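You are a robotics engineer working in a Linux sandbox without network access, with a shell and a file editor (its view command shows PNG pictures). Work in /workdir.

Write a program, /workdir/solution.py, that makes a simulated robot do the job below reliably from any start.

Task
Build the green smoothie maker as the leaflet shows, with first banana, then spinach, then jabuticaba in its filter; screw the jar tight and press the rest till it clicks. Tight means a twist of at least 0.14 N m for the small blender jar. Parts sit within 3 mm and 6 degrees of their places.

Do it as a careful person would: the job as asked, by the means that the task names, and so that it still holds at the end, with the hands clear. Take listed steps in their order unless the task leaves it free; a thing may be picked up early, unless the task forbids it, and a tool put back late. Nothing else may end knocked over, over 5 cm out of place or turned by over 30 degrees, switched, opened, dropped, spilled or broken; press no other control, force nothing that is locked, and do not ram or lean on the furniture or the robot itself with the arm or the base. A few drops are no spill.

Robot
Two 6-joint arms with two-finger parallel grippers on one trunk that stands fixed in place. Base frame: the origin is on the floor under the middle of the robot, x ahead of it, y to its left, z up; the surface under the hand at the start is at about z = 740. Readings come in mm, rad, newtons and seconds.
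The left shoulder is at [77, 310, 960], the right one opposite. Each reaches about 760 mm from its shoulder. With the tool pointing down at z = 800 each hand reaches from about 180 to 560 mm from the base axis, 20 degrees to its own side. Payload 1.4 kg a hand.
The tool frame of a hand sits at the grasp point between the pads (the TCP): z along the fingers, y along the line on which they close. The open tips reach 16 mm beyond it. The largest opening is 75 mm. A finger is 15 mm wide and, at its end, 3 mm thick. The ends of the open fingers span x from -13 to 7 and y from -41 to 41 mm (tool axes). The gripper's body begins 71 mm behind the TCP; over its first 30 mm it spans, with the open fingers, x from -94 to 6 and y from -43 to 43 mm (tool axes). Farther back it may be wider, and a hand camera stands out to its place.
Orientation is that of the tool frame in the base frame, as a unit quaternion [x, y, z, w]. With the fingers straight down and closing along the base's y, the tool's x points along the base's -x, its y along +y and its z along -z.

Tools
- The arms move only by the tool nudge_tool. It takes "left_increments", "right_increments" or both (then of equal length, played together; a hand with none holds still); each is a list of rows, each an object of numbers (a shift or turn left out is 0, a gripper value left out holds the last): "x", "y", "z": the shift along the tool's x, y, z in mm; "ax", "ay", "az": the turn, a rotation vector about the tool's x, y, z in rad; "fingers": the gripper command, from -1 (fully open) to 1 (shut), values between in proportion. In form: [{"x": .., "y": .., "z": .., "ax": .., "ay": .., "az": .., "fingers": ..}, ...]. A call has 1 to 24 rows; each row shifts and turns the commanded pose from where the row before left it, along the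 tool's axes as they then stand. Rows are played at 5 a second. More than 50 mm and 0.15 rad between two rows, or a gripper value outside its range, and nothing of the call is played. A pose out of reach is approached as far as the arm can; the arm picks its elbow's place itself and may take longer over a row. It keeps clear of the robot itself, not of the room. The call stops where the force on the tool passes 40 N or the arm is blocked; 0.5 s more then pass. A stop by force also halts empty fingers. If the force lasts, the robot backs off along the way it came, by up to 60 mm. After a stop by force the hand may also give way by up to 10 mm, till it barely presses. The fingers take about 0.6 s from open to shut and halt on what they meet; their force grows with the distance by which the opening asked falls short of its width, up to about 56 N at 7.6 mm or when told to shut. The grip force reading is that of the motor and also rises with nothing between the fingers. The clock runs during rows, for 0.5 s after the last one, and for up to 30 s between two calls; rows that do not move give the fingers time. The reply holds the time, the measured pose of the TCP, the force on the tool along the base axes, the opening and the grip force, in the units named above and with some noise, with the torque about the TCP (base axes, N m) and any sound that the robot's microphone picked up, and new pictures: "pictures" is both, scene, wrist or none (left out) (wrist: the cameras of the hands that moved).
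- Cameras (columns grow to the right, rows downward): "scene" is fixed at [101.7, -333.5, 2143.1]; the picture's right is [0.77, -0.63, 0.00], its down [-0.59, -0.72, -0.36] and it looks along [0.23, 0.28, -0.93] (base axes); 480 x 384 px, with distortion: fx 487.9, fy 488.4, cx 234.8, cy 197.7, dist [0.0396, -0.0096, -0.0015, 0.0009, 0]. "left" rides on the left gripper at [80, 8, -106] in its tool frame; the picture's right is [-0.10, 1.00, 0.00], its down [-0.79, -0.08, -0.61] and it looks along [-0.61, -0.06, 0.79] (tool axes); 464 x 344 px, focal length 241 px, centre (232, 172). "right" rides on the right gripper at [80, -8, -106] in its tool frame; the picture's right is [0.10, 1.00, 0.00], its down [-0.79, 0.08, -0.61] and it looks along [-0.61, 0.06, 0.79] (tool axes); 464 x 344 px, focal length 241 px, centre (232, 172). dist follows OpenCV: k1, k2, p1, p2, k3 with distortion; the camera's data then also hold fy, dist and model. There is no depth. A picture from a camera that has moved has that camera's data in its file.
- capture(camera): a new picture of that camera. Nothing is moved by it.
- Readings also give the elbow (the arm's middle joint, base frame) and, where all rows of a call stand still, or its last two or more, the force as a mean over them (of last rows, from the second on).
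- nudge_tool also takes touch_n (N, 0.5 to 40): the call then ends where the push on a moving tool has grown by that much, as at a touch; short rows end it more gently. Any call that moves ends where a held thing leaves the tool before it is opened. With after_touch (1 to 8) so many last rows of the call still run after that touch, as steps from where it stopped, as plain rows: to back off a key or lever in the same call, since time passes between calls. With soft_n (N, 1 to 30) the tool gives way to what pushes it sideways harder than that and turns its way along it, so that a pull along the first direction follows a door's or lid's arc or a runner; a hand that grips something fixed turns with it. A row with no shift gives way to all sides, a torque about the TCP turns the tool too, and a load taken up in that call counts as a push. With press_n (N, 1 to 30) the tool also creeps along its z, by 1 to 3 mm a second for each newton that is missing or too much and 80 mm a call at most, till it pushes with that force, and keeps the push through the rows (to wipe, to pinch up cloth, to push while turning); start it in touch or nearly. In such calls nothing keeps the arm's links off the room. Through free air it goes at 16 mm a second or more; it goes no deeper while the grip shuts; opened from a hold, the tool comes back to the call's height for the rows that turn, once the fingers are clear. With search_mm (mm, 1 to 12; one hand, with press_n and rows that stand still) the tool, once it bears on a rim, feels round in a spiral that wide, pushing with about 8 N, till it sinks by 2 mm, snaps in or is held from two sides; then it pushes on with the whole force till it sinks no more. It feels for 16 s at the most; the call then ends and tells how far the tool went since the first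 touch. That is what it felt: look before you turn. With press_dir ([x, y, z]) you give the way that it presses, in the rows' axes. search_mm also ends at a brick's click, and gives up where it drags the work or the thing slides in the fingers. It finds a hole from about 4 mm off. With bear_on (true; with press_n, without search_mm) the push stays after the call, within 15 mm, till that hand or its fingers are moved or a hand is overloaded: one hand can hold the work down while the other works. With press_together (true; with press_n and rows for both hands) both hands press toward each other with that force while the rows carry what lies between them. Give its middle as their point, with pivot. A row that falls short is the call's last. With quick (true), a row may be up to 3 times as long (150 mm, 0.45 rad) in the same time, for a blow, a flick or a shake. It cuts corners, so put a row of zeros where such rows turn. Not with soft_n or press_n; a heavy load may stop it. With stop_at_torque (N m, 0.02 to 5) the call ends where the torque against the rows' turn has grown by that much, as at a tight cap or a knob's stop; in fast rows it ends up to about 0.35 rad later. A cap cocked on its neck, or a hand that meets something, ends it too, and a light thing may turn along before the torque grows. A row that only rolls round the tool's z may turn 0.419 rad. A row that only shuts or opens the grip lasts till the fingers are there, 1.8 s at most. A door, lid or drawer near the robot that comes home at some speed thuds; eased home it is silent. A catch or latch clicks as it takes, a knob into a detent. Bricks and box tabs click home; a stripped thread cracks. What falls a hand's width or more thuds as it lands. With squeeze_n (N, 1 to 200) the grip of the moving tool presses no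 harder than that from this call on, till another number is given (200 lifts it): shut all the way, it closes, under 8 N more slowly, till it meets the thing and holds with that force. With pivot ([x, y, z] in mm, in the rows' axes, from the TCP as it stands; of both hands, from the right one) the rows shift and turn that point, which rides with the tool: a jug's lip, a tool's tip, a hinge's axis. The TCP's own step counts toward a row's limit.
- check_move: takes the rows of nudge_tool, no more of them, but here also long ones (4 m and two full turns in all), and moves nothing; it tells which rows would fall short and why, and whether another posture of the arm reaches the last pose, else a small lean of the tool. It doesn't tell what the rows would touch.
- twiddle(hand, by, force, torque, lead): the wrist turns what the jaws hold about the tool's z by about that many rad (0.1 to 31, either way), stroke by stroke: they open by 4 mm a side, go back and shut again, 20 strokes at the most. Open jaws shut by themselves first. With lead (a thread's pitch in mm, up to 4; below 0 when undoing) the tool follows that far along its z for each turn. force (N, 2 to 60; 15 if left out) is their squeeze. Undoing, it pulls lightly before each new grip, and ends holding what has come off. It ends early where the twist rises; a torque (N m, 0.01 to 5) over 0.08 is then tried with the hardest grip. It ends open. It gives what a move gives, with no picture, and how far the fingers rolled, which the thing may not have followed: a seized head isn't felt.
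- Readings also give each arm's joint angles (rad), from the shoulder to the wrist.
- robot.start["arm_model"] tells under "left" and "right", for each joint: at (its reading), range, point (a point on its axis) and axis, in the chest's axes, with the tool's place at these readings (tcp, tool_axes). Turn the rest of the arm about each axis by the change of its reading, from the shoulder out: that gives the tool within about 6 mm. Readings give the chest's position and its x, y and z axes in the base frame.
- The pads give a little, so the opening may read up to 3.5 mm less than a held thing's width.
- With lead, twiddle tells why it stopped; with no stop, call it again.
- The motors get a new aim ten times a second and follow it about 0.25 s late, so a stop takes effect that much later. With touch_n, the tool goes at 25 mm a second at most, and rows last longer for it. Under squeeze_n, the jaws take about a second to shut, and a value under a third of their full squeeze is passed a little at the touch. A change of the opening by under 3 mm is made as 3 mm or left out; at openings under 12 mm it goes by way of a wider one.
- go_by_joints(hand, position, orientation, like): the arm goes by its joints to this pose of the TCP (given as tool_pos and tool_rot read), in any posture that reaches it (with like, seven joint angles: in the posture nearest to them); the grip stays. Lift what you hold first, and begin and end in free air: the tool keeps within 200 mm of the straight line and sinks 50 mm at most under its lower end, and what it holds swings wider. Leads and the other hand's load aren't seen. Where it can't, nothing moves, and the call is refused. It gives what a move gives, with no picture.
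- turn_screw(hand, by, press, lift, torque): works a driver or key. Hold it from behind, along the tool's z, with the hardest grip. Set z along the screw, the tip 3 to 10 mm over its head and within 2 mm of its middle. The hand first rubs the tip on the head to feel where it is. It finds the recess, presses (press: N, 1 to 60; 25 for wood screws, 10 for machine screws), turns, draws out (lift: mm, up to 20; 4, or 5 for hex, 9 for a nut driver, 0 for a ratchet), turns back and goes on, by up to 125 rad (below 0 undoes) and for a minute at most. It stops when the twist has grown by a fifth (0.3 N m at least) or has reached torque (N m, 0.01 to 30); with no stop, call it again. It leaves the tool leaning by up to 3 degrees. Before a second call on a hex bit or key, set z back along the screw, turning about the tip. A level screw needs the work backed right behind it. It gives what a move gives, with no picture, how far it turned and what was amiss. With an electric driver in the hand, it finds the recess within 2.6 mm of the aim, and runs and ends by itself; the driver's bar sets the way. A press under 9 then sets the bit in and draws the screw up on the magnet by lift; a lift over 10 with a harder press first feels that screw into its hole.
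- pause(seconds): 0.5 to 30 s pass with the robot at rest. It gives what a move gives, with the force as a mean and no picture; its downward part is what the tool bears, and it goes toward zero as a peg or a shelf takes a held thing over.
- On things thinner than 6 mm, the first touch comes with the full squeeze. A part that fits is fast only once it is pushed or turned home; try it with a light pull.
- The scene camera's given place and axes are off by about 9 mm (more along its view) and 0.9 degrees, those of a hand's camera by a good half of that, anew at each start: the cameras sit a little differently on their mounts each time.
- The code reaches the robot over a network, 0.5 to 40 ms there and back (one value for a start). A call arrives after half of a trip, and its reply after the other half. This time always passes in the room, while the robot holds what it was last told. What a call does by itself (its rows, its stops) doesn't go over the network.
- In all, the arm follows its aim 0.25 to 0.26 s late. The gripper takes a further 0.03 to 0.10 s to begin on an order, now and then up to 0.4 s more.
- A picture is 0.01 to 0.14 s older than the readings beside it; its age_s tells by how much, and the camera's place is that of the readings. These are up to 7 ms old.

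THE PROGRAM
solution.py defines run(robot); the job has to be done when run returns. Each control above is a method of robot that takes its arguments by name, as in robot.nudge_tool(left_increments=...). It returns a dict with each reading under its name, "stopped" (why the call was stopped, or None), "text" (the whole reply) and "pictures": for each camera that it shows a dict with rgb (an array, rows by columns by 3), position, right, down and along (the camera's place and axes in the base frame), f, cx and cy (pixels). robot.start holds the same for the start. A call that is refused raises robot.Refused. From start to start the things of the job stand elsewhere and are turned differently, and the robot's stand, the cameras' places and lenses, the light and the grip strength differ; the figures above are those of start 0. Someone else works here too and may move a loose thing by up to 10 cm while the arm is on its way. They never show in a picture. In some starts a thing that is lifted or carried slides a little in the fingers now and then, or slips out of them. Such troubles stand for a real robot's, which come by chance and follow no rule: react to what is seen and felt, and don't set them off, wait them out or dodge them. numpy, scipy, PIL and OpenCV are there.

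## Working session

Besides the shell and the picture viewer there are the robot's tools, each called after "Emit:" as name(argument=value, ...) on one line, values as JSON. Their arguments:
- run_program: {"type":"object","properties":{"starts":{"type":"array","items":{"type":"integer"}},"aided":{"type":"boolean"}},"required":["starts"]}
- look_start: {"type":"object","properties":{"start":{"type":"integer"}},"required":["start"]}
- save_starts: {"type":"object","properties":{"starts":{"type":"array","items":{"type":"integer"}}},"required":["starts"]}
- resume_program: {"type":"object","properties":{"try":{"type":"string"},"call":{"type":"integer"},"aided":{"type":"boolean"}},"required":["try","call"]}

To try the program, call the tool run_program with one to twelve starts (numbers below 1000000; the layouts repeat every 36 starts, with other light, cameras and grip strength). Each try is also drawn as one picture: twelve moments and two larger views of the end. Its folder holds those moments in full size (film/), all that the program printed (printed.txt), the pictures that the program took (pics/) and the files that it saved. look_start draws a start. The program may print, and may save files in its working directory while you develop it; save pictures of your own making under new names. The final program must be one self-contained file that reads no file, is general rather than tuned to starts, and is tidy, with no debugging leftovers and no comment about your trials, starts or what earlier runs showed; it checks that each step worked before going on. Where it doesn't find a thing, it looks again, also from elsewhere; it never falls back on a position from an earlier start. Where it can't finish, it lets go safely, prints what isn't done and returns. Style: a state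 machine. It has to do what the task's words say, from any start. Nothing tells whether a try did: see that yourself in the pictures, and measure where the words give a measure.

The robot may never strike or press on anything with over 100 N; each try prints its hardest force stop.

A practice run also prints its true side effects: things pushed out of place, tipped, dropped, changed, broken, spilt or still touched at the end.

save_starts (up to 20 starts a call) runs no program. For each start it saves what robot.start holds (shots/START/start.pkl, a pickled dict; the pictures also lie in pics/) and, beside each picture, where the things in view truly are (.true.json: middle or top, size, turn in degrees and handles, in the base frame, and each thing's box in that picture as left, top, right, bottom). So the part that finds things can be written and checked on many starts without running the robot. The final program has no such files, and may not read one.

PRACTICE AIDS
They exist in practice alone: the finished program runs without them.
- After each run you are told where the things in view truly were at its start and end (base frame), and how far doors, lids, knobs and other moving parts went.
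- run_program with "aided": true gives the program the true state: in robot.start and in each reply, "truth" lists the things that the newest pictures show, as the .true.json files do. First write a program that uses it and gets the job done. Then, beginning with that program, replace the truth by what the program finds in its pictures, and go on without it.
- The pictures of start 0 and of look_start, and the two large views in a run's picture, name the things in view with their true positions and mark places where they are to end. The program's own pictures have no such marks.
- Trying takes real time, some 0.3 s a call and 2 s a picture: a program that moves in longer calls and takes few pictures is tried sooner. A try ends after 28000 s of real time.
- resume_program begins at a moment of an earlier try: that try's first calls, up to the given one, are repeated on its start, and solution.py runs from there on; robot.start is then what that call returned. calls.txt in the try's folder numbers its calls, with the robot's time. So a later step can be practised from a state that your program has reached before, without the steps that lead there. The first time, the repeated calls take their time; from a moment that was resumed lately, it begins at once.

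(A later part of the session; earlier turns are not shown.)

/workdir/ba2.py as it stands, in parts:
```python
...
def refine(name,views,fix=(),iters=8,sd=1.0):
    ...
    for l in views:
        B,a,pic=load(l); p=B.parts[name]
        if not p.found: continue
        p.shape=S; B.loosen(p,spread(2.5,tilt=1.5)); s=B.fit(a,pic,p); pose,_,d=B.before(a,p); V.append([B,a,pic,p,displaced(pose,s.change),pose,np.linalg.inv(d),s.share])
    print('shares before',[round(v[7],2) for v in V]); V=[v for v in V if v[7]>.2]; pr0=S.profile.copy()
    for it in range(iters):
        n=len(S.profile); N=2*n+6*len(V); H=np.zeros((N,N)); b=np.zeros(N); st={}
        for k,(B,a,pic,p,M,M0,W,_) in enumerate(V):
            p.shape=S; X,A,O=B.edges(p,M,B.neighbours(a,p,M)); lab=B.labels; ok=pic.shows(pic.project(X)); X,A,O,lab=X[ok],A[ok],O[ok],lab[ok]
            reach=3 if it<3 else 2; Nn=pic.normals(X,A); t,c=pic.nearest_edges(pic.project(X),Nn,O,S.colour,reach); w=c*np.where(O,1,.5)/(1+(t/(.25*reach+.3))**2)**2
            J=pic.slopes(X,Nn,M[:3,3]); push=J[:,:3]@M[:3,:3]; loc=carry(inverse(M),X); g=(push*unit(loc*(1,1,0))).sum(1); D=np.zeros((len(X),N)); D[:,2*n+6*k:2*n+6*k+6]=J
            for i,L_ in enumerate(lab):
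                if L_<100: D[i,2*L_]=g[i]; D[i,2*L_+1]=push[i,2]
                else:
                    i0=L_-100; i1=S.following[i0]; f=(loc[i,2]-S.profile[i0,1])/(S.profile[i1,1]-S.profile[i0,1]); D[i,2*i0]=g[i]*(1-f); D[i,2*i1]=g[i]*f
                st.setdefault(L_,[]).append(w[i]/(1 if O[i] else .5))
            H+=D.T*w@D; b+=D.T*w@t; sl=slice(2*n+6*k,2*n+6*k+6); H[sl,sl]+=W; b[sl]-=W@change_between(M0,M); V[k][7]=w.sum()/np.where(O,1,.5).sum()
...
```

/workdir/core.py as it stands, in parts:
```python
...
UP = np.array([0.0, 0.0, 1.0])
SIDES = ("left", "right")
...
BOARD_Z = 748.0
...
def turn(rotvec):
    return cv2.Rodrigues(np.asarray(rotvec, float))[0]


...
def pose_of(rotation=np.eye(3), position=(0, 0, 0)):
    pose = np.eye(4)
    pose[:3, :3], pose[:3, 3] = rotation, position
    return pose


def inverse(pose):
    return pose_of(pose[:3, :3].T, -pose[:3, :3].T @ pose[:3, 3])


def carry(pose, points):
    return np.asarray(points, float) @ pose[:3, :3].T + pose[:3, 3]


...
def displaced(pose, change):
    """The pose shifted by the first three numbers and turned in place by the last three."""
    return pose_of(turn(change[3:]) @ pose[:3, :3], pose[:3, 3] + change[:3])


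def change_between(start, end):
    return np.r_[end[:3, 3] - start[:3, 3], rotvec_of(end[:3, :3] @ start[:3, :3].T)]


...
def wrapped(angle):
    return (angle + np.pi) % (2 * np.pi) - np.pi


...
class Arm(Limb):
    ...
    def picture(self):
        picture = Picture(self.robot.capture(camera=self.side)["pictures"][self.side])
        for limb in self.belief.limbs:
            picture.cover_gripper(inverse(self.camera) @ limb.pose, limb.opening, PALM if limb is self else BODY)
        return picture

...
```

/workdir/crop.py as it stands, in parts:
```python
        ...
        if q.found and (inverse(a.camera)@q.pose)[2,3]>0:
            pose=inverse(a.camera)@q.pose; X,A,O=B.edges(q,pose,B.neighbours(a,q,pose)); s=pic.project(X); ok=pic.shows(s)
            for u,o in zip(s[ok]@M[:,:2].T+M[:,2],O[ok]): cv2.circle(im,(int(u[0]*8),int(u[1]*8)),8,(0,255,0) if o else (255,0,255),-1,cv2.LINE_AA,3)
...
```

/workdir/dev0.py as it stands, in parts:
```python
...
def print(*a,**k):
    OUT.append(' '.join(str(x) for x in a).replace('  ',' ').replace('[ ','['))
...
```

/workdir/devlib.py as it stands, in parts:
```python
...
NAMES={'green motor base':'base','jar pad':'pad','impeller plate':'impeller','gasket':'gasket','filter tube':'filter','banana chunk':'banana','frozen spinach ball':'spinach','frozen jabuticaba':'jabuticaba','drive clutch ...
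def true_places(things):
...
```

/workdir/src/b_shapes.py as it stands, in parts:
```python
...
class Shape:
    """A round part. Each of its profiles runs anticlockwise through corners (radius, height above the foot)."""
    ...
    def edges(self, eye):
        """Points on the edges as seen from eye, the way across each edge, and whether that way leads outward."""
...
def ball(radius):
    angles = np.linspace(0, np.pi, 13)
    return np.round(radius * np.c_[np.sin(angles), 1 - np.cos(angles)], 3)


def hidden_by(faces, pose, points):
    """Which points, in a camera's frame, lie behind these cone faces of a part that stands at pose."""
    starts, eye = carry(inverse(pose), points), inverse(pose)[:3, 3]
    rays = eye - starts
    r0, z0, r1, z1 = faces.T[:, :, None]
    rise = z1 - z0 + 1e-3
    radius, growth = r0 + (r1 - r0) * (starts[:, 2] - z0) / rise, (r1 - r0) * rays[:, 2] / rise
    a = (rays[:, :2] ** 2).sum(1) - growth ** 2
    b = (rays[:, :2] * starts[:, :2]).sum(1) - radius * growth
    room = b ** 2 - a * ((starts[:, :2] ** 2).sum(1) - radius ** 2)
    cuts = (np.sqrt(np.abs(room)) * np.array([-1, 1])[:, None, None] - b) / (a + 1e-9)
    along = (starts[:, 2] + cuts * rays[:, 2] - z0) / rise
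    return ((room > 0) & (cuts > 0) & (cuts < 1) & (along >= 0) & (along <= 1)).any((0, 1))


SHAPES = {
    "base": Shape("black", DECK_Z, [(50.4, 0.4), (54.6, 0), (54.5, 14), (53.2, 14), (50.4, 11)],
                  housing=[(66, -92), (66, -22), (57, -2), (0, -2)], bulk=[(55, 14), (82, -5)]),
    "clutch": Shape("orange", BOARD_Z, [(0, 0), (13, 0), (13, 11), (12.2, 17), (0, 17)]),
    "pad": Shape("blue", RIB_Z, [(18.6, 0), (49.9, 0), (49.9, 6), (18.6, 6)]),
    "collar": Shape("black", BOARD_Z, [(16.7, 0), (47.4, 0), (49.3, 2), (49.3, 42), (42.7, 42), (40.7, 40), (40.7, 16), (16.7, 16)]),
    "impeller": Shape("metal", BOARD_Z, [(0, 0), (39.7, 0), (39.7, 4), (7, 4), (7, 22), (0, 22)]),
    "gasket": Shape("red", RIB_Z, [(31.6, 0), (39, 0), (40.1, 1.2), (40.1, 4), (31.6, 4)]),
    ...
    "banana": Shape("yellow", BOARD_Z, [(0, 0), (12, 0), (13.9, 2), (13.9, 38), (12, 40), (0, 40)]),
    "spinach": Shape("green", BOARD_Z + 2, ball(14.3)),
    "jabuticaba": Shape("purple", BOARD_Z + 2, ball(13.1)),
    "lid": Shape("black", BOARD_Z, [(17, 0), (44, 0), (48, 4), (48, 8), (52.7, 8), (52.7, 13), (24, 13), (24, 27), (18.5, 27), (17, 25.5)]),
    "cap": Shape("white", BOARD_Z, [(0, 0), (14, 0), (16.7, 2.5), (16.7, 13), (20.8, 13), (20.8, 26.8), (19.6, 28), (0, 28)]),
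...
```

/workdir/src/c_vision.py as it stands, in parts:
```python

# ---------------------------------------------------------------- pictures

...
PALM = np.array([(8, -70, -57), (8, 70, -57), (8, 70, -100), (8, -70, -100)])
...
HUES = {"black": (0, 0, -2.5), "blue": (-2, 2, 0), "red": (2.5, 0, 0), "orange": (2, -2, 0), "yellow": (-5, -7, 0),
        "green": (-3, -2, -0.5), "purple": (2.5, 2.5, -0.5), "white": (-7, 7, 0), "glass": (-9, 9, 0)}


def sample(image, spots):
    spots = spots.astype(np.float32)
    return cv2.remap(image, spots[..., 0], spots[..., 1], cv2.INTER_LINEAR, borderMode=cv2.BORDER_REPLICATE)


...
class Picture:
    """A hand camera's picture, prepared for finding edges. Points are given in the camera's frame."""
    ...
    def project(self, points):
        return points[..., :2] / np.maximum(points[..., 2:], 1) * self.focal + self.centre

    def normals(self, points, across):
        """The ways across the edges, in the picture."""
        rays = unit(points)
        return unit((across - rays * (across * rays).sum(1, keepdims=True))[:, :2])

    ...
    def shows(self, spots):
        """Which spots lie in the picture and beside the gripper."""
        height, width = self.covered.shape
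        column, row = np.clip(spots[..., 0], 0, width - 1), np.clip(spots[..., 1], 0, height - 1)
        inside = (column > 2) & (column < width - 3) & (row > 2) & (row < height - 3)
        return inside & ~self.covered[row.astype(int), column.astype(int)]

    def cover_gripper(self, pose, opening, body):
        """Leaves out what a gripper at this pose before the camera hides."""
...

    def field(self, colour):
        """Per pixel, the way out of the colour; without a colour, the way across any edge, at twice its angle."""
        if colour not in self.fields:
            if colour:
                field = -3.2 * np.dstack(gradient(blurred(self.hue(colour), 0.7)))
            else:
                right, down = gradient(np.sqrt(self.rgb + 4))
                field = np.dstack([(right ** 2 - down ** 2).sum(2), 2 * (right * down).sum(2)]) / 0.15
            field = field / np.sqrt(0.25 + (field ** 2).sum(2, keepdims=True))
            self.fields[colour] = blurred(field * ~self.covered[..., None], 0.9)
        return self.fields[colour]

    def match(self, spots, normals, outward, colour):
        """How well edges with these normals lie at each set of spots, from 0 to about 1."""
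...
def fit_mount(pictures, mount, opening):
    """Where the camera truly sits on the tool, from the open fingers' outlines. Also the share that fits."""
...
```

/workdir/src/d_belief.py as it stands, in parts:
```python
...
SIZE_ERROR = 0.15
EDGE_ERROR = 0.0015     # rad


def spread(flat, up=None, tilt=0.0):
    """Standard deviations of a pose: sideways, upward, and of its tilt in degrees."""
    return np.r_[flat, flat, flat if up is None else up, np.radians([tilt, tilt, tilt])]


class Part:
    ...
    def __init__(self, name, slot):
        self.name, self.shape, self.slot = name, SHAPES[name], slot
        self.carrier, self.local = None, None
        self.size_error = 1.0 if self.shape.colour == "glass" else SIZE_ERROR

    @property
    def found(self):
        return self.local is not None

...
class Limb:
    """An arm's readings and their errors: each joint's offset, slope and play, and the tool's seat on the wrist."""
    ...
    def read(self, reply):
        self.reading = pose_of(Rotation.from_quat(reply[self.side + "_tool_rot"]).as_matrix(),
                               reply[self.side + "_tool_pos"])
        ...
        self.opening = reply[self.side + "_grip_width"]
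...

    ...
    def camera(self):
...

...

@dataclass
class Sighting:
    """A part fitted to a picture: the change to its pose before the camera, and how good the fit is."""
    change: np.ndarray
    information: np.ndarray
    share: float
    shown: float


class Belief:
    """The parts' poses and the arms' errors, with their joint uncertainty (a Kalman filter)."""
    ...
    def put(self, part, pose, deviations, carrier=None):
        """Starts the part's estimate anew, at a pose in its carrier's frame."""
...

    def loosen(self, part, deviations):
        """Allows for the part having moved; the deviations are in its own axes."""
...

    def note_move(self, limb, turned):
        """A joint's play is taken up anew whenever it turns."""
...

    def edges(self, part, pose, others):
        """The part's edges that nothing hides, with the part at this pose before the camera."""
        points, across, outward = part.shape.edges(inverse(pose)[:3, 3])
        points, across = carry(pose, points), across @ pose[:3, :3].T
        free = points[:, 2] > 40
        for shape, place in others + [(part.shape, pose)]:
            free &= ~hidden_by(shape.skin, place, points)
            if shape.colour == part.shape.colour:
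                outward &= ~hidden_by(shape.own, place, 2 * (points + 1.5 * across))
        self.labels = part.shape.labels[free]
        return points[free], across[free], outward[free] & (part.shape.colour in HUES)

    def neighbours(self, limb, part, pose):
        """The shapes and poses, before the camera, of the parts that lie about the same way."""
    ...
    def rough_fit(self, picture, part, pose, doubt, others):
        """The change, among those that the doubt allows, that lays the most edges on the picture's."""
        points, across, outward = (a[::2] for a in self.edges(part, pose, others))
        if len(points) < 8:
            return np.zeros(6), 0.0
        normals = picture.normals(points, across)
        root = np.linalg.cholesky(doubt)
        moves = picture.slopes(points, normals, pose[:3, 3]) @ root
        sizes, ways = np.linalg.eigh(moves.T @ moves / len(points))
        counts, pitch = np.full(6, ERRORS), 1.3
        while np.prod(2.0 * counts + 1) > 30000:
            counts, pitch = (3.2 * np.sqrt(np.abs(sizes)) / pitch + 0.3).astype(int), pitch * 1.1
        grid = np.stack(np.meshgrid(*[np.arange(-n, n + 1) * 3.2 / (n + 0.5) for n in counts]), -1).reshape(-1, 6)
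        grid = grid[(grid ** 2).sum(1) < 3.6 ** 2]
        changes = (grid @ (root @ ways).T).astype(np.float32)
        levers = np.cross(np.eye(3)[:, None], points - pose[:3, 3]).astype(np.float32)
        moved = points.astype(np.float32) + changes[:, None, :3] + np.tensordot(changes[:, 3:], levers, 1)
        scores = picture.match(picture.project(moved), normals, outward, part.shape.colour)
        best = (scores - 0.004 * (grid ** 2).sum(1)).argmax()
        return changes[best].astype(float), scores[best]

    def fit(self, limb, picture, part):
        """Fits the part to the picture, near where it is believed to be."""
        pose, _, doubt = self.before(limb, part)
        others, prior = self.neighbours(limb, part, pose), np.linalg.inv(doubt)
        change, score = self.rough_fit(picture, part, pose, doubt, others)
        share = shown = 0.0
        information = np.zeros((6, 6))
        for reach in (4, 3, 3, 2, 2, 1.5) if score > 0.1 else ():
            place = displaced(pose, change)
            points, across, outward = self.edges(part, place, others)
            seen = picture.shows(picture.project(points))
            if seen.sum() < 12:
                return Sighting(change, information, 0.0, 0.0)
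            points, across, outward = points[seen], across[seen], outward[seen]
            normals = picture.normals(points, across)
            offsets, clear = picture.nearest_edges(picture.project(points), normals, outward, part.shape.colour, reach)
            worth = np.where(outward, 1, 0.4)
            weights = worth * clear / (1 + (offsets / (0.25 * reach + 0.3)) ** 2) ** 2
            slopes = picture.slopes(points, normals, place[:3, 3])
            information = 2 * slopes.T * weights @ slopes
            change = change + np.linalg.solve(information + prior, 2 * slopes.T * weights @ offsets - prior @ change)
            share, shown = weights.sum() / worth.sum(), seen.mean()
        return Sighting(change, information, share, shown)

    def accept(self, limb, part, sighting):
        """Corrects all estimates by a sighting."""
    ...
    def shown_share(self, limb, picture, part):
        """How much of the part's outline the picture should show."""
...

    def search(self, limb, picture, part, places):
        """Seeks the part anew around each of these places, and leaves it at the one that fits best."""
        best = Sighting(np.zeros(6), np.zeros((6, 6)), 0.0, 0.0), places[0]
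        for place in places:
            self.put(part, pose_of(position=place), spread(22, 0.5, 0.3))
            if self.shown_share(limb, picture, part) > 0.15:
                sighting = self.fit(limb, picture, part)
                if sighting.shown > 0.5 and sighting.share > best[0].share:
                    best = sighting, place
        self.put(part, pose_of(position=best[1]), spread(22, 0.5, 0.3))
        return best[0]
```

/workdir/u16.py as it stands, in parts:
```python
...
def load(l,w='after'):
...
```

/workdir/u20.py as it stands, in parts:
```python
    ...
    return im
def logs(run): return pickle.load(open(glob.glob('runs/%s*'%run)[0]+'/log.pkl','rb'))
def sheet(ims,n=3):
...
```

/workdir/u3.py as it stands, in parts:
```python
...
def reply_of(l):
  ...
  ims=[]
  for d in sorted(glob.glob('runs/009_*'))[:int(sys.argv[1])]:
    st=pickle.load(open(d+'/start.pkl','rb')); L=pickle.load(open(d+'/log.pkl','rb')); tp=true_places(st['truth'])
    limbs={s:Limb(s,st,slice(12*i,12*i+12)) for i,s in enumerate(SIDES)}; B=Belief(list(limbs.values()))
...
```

```bash
cd /workdir && python3 - <<'E'
import re
s=open('src/b_shapes.py').read()
s=re.sub(r'    "filter": .*\n.*\n','''    "filter": Shape("white", BOARD_Z, [(16, 0), (30.4, 0), (30.4, 16.7), (16, 16.7)],
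                    [(16, 125), (21, 125), (21, 139), (18.5, 139), (16, 136.3)]),\n''',s)
s=re.sub(r'    "cap": .*\n','''    "cap": Shape("white", BOARD_Z, [(0, 0), (13.4, 0), (16.8, 1.7), (16.8, 12.2), (20.9, 12.2), (20.9, 26.3), (19.2, 28), (0, 28)]),\n''',s)
s=s.replace('ball(14.3)','ball(14.45)').replace('ball(13.1)','ball(13.35)')
s=s.replace('(44, 0), (48, 4), (48, 8), (52.7, 8), (52.7, 13), (24, 13), (24, 27), (18.5, 27), (17, 25.5)','(43.7, 0), (47.8, 3.8), (47.8, 8), (52.7, 8), (52.7, 13), (23.9, 13), (23.9, 27), (18.2, 27), (17, 26)')
s=s.replace('''def hidden_by(''','''def rod(colour, radius, start, end):
    """A cylinder between two points (radius, height) beside a part's axis: its shape and its pose on the part."""
    out, up = np.subtract(end, start)
    length = np.hypot(out, up)
    return (Shape(colour, 0, [(0, 0), (radius, 0), (radius, length), (0, length)]),
            pose_of(turn([0, np.arctan2(out, up), 0]), (start[0], 0, start[1])))


def hidden_by(''')
s+='''
KNOB = [rod("bare", 13, (64, -55), (76, -55))]
HANDLE = [rod("white", 6.5, *ends) for ends in (((49, 130), (76, 129)), ((82, 122), (81, 66)), ((42, 51), (74, 56)))]
'''
open('src/b_shapes.py','w').write(s)

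s=open('src/c_vision.py').read()
s=s.replace('''"white": (-7, 7, 0), "glass": (-9, 9, 0)}
''','''"white": (-7, 7, 0), "glass": (-9, 9, 0), "bare": (2.5, 0, 0)}

# The ranges of the same three values within each colour, the first two counted from the grey of the gripper.
TINTS = {"black": ((-0.35, 0.15), (-0.25, 0.25), (0, 4.45)), "blue": ((-0.8, -0.2), (0.25, 0.9), (0, 6)),
         "red": ((0.6, 1.3), (-0.35, 0.25), (0, 6)), "orange": ((0.3, 0.7), (-1.1, -0.4), (0, 6)),
         "yellow": ((-0.08, 0.22), (-0.6, -0.22), (4.2, 6)), "green": ((-0.5, -0.13), (-0.8, -0.3), (0, 4.6)),
         "purple": ((0.13, 0.45), (0, 0.35), (0, 4.5)), "white": ((-0.2, 0.12), (-0.17, 0.25), (4.3, 6)),
         "metal": ((-0.2, 0.12), (-0.17, 0.25), (4.2, 6)), "glass": ((-0.15, 0.1), (-0.22, 0.1), (4.5, 6))}
''')
s=s.replace('''    def field(self, colour):''','''    def tinted(self, points, colour):
        """Which of the points that the picture shows have about this colour."""
        spots = self.project(points)
        grey = np.median(self.logs[-22:, 180:290], (0, 1)) * (1, 1, 0)
        values, (low, high) = sample(self.logs, spots[None])[0] - grey, np.transpose(TINTS[colour])
        return ((values > low - 0.04) & (values < high + 0.04)).all(1)[self.shows(spots)]

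    def field(self, colour):''')
open('src/c_vision.py','w').write(s)

s=open('src/d_belief.py').read()
s=s.replace('''    def edges(self, part, pose, others):
        """The part's edges that nothing hides, with the part at this pose before the camera."""
        points, across, outward = part.shape.edges(inverse(pose)[:3, 3])
        points, across = carry(pose, points), across @ pose[:3, :3].T
        free = points[:, 2] > 40
        for shape, place in others + [(part.shape, pose)]:
            free &= ~hidden_by(shape.skin, place, points)
            if shape.colour == part.shape.colour:
                outward &= ~hidden_by(shape.own, place, 2 * (points + 1.5 * across))
        self.labels = part.shape.labels[free]
        return points[free], across[free], outward[free] & (part.shape.colour in HUES)

''','')
s=s.replace('''@dataclass
class Sighting:''','''def visible_edges(shape, pose, others):
    """The edges that the other shapes do not hide, with the shape at this pose before the camera."""
    points, across, outward = shape.edges(inverse(pose)[:3, 3])
    points, across = carry(pose, points), across @ pose[:3, :3].T
    free = points[:, 2] > 40
    for other, place in others + [(shape, pose)]:
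        free &= ~hidden_by(other.skin, place, points)
        if other.colour == shape.colour:
            outward &= ~hidden_by(other.own, place, 2 * (points + 1.5 * across))
    shape.kept = shape.labels[free]
    return points[free], across[free], outward[free] & (shape.colour in HUES)


@dataclass
class Sighting:''')
s=s.replace('self.edges(part, ','visible_edges(part.shape, ')
s=s.replace('''    share: float
    shown: float
''','''    share: float = 0.0      # of its edges in view that were found
    shown: float = 0.0      # share of its edges that are in view
''')
s=s.replace('return Sighting(change, information, 0.0, 0.0)','return Sighting(change, information)')
s=s[:s.index('    def search(')]+'''    def sight(self, limb, picture, part, may_have_moved):
        """Fits the part and, if it fits well, corrects the estimates. Tells whether it was seen."""
        sighting, doubt = self.fit(limb, picture, part), self.doubt.copy()
        if may_have_moved:
            self.loosen(part, spread(3, tilt=3 if part.carrier else 0.3))
            farther = self.fit(limb, picture, part)
            if farther.share > max(sighting.share + 0.1, part.clear_share):
                sighting = farther
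            else:
                self.doubt = doubt
        if sighting.share > part.least_share:
            self.accept(limb, part, sighting)
        return sighting.share > part.least_share

    def rate_find(self, limb, picture, part, sighting):
        """How surely a sighting shows this part, and neither another one nor something else."""
        pose = displaced(inverse(limb.camera) @ part.pose, sighting.change)
        foot = carry(limb.camera, pose[:3, 3])
        if sighting.shown < 0.5 or any(np.linalg.norm((other.foot - foot)[:2]) < 0.7 * (other.shape.radius + part.shape.radius)
                                       for other in self.parts.values() if other.found and not other.carrier and other is not part):
            return 0.0
        points, across, _ = visible_edges(part.shape, pose, self.neighbours(limb, part, pose))
        return sighting.share * min(1, picture.tinted(points - 2.5 * across, part.shape.colour).mean() / 0.4)

    def search(self, limb, picture, part, height_doubt):
        """Seeks the part all over the table. Tells whether it was found; if not, its estimate stays."""
        before, best = (part.carrier, part.local, self.doubt.copy()), (part.clear_share, None, None)
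        around = np.array([(x, y, part.shape.height / 2) for x, y in product(np.arange(-49, 50, 7), repeat=2)])
        deviations = spread(20, height_doubt, 0.3)
        for x, y in product(range(230, 730, 80), range(-520, 560, 80)):
            place = pose_of(position=(x, y, part.shape.rests_at))
            if picture.tinted(carry(inverse(limb.camera) @ place, around), part.shape.colour).sum() > 1:
                self.put(part, place, deviations)
                sighting = self.fit(limb, picture, part)
                best = max(best, (self.rate_find(limb, picture, part, sighting), place, sighting), key=lambda find: find[0])
        self.rating = best[0]
        if best[1] is None:
            part.carrier, part.local, self.doubt = before
            return False
        self.put(part, best[1], deviations)
        self.accept(limb, part, best[2])
        return True

    def rate_bearings(self, limb, picture, part, rods):
        """How well the picture shows these rods on the part at each of BEARINGS."""
        pose = inverse(limb.camera) @ pose_of(position=part.foot)
        others, scores = self.neighbours(limb, part, pose) + [(part.shape, pose)], np.zeros(len(BEARINGS))
        for (i, angle), (shape, place) in product(enumerate(BEARINGS), rods):
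            points, across, outward = visible_edges(shape, pose @ pose_of(turn(angle * UP)) @ place, others)
            if len(points) > 8:
                spots = picture.project(points) + np.array(list(product((-1, 0, 1), repeat=2)))[:, None]
                scores[i] += picture.match(spots, picture.normals(points, across), outward, shape.colour).max()
        return scores / len(rods)
'''
s=s.replace('''EDGE_ERROR = 0.0015     # rad
''','''EDGE_ERROR = 0.0015     # rad
BEARINGS = np.radians(np.arange(-180, 180, 2))
''')
s=s.replace('''        self.size_error = 1.0 if self.shape.colour == "glass" else SIZE_ERROR
''','''        self.size_error = 1.0 if self.shape.colour == "glass" else SIZE_ERROR
        # The shares of its edges that have to fit where it is expected, and anywhere else.
        self.least_share, self.clear_share = {"glass": (0.24, 0.3), "white": (0.28, 0.42),
                                              "metal": (0.33, 0.45)}.get(self.shape.colour, (0.36, 0.5))
''')
open('src/d_belief.py','w').write(s)
for f in ('u3.py','crop.py','ba2.py'):
    t=open(f).read().replace('B.edges(p,','visible_edges(p.shape,').replace('B.edges(q,','visible_edges(q.shape,').replace('lab=B.labels','lab=S.kept'); open(f,'w').write(t)
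E
./build.sh; cat > u21.py <<'E'
from u20 import *
ORDER=['pad','gasket','clutch','spinach','jabuticaba','banana','collar','lid','base','filter','cap','impeller','jar']
ims=[]
for d in sorted(glob.glob('runs/009_*'))[int(sys.argv[1]):int(sys.argv[2])]:
    st=pickle.load(open(d+'/start.pkl','rb')); L=pickle.load(open(d+'/log.pkl','rb')); tp=true_places(st['truth']); T={NAMES.get(t['name']):t for t in st['truth']}
    limbs={s:Limb(s,st,slice(24*i,24*i+24)) for i,s in enumerate(SIDES)}; B=Belief(list(limbs.values()))
    for s,lb in limbs.items(): lb.mount,q=fit_mount([Picture(st['pictures'][s])],lb.given_mount,75)
    for l in L:
        lb=limbs[l['side']]; a=lb.angles; lb.read(reply_of(l)); B.note_move(lb,lb.angles-a)
        if not l['tag']: continue
        pic=Picture(l['pic']); pic.cover_gripper(inverse(lb.mount),75,PALM); t0=time.time(); out=[]
        for n in ORDER:
            p=B.parts[n]
            if p.found and B.shown_share(lb,pic,p)>.45 and not B.sight(lb,pic,p,True): out.append(n[:4]+'-')
        for n in ORDER:
            p=B.parts[n]
            if not p.found and B.search(lb,pic,p,.7): out.append('%s %.2f'%(n[:4],B.rating)+('(WRONG)' if n in tp and np.linalg.norm((p.foot-tp[n])[:2])>35 else ''))
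        for n,rods,off in (('base',KNOB,-90),('jar',HANDLE,0)):
            if B.parts[n].found and B.shown_share(lb,pic,B.parts[n])>.45:
                sc=B.rate_bearings(lb,pic,B.parts[n],rods); out.append('[%s %.2f %+d]'%(n,sc.max(),np.degrees(wrapped(BEARINGS[sc.argmax()]-np.radians(T[n]['yaw']+off)))))
        print(d[-1:],lb.side[0],l['tag'],'%.0fs'%(time.time()-t0),' '.join(out))
    print('   ',' '.join('%s %s'%(n[:4],(p.foot-tp[n]).round(0).astype(int) if p.found else 'MISSING') for n,p in B.parts.items() if n in tp).replace('  ',' '))
E
(python3 u21.py 0 3 > /tmp/a.txt 2>&1 &  python3 u21.py 3 6 > /tmp/b.txt 2>&1; wait); cat /tmp/a.txt /tmp/b.txt
```

```text
/workdir/core.py:678: RuntimeWarning: Mean of empty slice.
  return sighting.share * min(1, picture.tinted(points - 2.5 * across, part.shape.colour).mean() / 0.4)
numpy/_core/_methods.py:144: RuntimeWarning: invalid value encountered in scalar divide
  ret = ret.dtype.type(ret / rcount)
1 r s0 48s spin 0.92 jabu 0.90 bana 0.69 base 0.79(WRONG) cap 0.52(WRONG) jar 0.35(WRONG) [base 0.11 -7] [jar 0.43 +3]
1 l s0 31s pad 0.77 gask 0.70 clut 0.72 lid 0.69 impe 0.71
1 l s1 15s base- [base 0.08 -63]
1 l s2 15s lid- jar- filt 0.53(WRONG) [base 0.19 +6] [jar 0.18 -147]
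1 l s3 6s coll 0.89(WRONG)
1 r s1 1s filt- [base 0.09 -7] [jar 0.33 +6]
1 r s2 0s [base 0.21 +0]
1 r s3 2s filt- [base 0.08 +8] [jar 0.36 +22]
    base [-4 7 89] clut [-12  5  2] pad [-21 13 -1] coll [-27 16  0] impe [-17  6  1] gask [-13 12  0] jar [-7 5 3] filt [ 13 -25  0] bana [-14 12  0] spin [-10  7  0] jabu [-9 5 0] lid [-11 17 -2] cap [-111  17  0]
3 r s0 52s spin 0.90 jabu 0.97 bana 0.54 base 0.76(WRONG) filt 0.49 cap 0.67 jar 0.36 [base 0.34 +4] [jar 0.45 +13]
3 l s0 10s pad 0.76 gask 0.72 clut 0.77 coll 0.88 impe 0.75 [base 0.17 +8]
3 l s1 4s lid 0.81(WRONG) [base 0.22 +6]
3 l s2 1s lid- [base 0.24 +4] [jar 0.29 +3]
3 l s3 1s [base 0.09 +0]
3 r s1 2s lid- cap- [base 0.10 -3] [jar 0.30 +4]
3 r s2 1s lid- [base 0.28 -3]
3 r s3 2s lid- cap- [base 0.08 +4] [jar 0.39 +25]
    base [-6 -1 92] clut [-4 1 1] pad [-1 -1 0] coll [-1 -2 0] impe [-2 0 -1] gask [-3 -1 0] jar [-7 -3 -2] filt [-8 -3 -1] bana [-7 -2 0] spin [-11 -4  0] jabu [-8 -4 0] lid [ 75 -309  0] cap [ -4 -23  0]
5 r s0 49s spin 0.91 jabu 0.91 bana 0.60 base 0.69 cap 0.49 jar 0.47 [base 0.09 +6] [jar 0.38 +11]
5 l s0 23s pad 0.78 gask 0.71 clut 0.80 coll 0.93(WRONG) lid 0.66 impe 0.80 [base 0.47 +1]
5 l s1 8s [base 0.40 +1]
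5 l s2 8s filt 0.62 [base 0.30 +1] [jar 0.23 +4]
5 l s3 0s [base 0.33 +0]
5 r s1 1s coll- cap- [base 0.15 +169] [jar 0.36 +8]
5 r s2 0s coll- [base 0.19 +9]
5 r s3 1s coll- cap- [base 0.02 +57] [jar 0.38 +26]
    base [ 3 1 91] clut [0 3 0] pad [-1 4 1] coll [ 28 -454  0] impe [-1 3 0] gask [1 3 0] jar [1 1 0] filt [2 3 1] bana [1 1 0] spin [1 2 0] jabu [3 2 0] lid [ 0 2 -1] cap [ 26 -14  0]
6 r s0 55s spin 0.90 jabu 0.92 bana 0.58 jar 0.44 [jar 0.46 +9]
6 l s0 28s pad 0.84 gask 0.70 clut 0.71 coll 0.90 lid 0.83 base 0.90(WRONG) cap 0.65(WRONG) impe 0.73 [base 0.18 +4]
6 l s1 9s [base 0.20 +14]
6 l s2 12s filt 0.57 [base 0.19 +4] [jar 0.27 +2]
6 l s3 1s [base 0.13 +0]
6 r s1 2s cap- [base 0.25 -7] [jar 0.36 +6]
6 r s2 1s [base 0.24 -1]
6 r s3 1s [base 0.04 -11] [jar 0.32 +18]
    base [-3 3 91] clut [-5 3 0] pad [-6 4 0] coll [-7 4 0] impe [-6 4 0] gask [-6 4 0] jar [-3 3 0] filt [-2 5 1] bana [-4 0 0] spin [-2 2 0] jabu [-2 2 0] lid [-5 4 -1] cap [-45 288  1]
7 r s0 51s spin 0.93 jabu 0.94(WRONG) base 0.87 jar 0.33 [base 0.17 -4] [jar 0.30 +14]
7 l s0 29s pad 0.78 gask 0.72 clut 0.66 coll 0.84 lid 0.53 impe 0.64
7 l s1 15s [base 0.31 -1]
7 l s2 18s bana 0.81 filt 0.53 cap 0.45(WRONG) [base 0.31 +0] [jar 0.22 +0]
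7 l s3 1s [base 0.33 -1]
7 r s1 1s cap- [base 0.05 +9] [jar 0.36 +9]
7 r s2 0s cap- [base 0.21 -6]
7 r s3 1s [base 0.01 +43] [jar 0.34 +18]
    base [-19 -2 92] clut [-19 -3  1] pad [-19 -3  0] coll [-20 -4 -1] impe [-18 -2 -1] gask [-18 -3  0] jar [-19 -1  1] filt [-17 -2  0] bana [-19 -4  0] spin [-20 -1  0] jabu [-21 -1  0] lid [-18 -3 -1] cap [-66 409  0]
9 r s0 47s spin 0.90 jabu 0.90 bana 0.62 filt 0.46 cap 0.53(WRONG) jar 0.32(WRONG) [jar 0.41 +13]
9 l s0 13s pad 0.74 gask 0.71 clut 0.65 coll 0.88(WRONG) lid 0.71(WRONG) base 0.83(WRONG) impe 0.69 [base 0.13 +0]
9 l s1 0s lid- [base 0.17 +0]
9 l s2 1s spin- bana- lid- base- jar- [base 0.09 -168] [jar 0.16 -121]
9 l s3 0s [base 0.06 +13]
9 r s1 1s base- [base 0.12 -82] [jar 0.36 +7]
9 r s2 0s pad- gask- clut- coll- lid- base- impe- [base 0.24 +65]
9 r s3 1s base- [base 0.17 -103] [jar 0.36 +21]
    base [-18 -58 94] clut [ 6 -30  0] pad [ 24 -44  0] coll [ 23 -56  1] impe [ 19 -35  0] gask [ 9 -44  0] jar [ 6 27 0] filt [10 23 0] bana [ 1 20 0] spin [ 4 21 0] jabu [ 6 21 0] lid [ 15 -56 -2] cap [14 27 -4]
```

```bash
cd /workdir && cat > u22.py <<'E'
from u20 import *
for d in sorted(glob.glob('runs/009_*')):
    st=pickle.load(open(d+'/start.pkl','rb')); L=pickle.load(open(d+'/log.pkl','rb')); tp=true_places(st['truth'])
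    Limb.OFFSET=np.radians(4.5)
    limbs={s:Limb(s,st,slice(24*i,24*i+24)) for i,s in enumerate(SIDES)}; B=Belief(list(limbs.values()))
    for s,lb in limbs.items(): lb.mount,q=fit_mount([Picture(st['pictures'][s])],lb.given_mount,75)
    for n,p in tp.items(): B.put(B.parts[n],pose_of(position=p*(1,1,0)+UP*SHAPES[n].rests_at),spread(.5,.3,.2))
    out=[]; err={}
    for l in L:
        lb=limbs[l['side']]; a=lb.angles; lb.read(reply_of(l)); B.note_move(lb,lb.angles-a)
        if not l['tag']: continue
        pic=Picture(l['pic']); pic.cover_gripper(inverse(lb.mount),75,PALM)
        for n in ['pad','gasket','spinach','jabuticaba','clutch','banana','base','collar','lid']:
            p=B.parts[n]
            if p.found and B.shown_share(lb,pic,p)>.45 and not B.sight(lb,pic,p,False): out.append(l['side'][0]+l['tag']+n[:4]+'-')
    for s,lb in limbs.items():
        lb.read(reply_of([l for l in L if l['side']==s][0])); c=change_between(lb.reading,lb.pose); print(d[-1],s[0],'offs',np.degrees(lb.offset),'slope%',lb.slope*100,'tcp',c[:3],np.degrees(c[3:]),out if s=='left' else '')
E
python3 u22.py
```

```text
1 l offs [-0.8  3.8 -3.4  4.6 -0.6 -5.6] slope% [-2.9 -3.2 -0.1  1.   0.2 -0.9] tcp [-1.8  3.2 -1.3] [-1.   5.1 -5.3] []
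1 r offs [-1.   0.1 -0.5  0.2 -3.3 -1. ] slope% [ 0.8 -0.1 -0.9 -2.2 -0.  -0.3] tcp [2.4 1.9 3.5] [ 3.6 -0.3 -0.3] 
3 l offs [ 1.4 -1.3  1.1 -1.6  3.5 -0.9] slope% [ 0.8  1.  -0.3 -1.3  0.  -0.1] tcp [1.9 3.3 2.3] [ 3.5 -2.  -2.5] []
3 r offs [-1.3  3.2 -3.1  3.3 -0.8 -0.7] slope% [-1.4 -2.  -0.7 -2.5  0.1 -0.4] tcp [ 2.2 -1.7  0.9] [ 0.8  3.9 -0.2] 
5 l offs [-0.2  0.5 -0.5  0.5 -0.5 -1.8] slope% [-0.3  0.3 -0.2 -0.5  0.2 -0.6] tcp [-0.3  0.7  1. ] [-0.3  0.1 -1.7] []
5 r offs [ 0.3 -3.1  2.6 -3.6  0.5  3.3] slope% [ 1.4  2.9 -0.6 -0.8 -0.   0.1] tcp [-0.2  6.   1.3] [-0.4 -4.6 -2.5] 
6 l offs [-0.3  1.  -1.   1.4 -0.  -2.6] slope% [-0.9 -0.3  0.   0.3 -0.  -0.9] tcp [-0.7  1.9  0.5] [ 0.1  1.4 -2.3] []
6 r offs [ 0.2 -0.8  0.4 -1.3 -0.3  0.5] slope% [ 0.7  1.2 -0.1 -0.6 -0.  -0.1] tcp [2.9 2.3 1.2] [ 0.3 -1.8 -0.4] 
7 l offs [-1.7  3.6 -3.6  4.4 -2.3  1.4] slope% [-2.2 -2.2 -0.3 -0.4  0.  -0.9] tcp [-1.4 -2.   1.4] [-2.2  4.5  3. ] ['ls2bana-', 'ls3clut-', 'rs2gask-', 'rs2clut-', 'rs2lid-']
7 r offs [-1.3  3.4 -3.5  3.9 -1.3 -0.4] slope% [-2.5 -1.   0.4 -1.6 -0.   0. ] tcp [-0.2  0.1  1. ] [ 1.2  3.9 -0.3] 
9 l offs [ 0.  -3.5  3.3 -4.4 -2.3  1. ] slope% [ 3.4  3.6 -0.5 -2.6  0.1  0.1] tcp [ 3.2 -0.9  4.3] [-2.8 -5.2  2.1] []
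9 r offs [ 0.9  1.4 -2.1  1.3  2.2 -2.5] slope% [-1.2  0.9  1.  -0.1  0.  -0.1] tcp [ 4.3 -1.2  3.1] [-2.4  0.5  3.8] 
```

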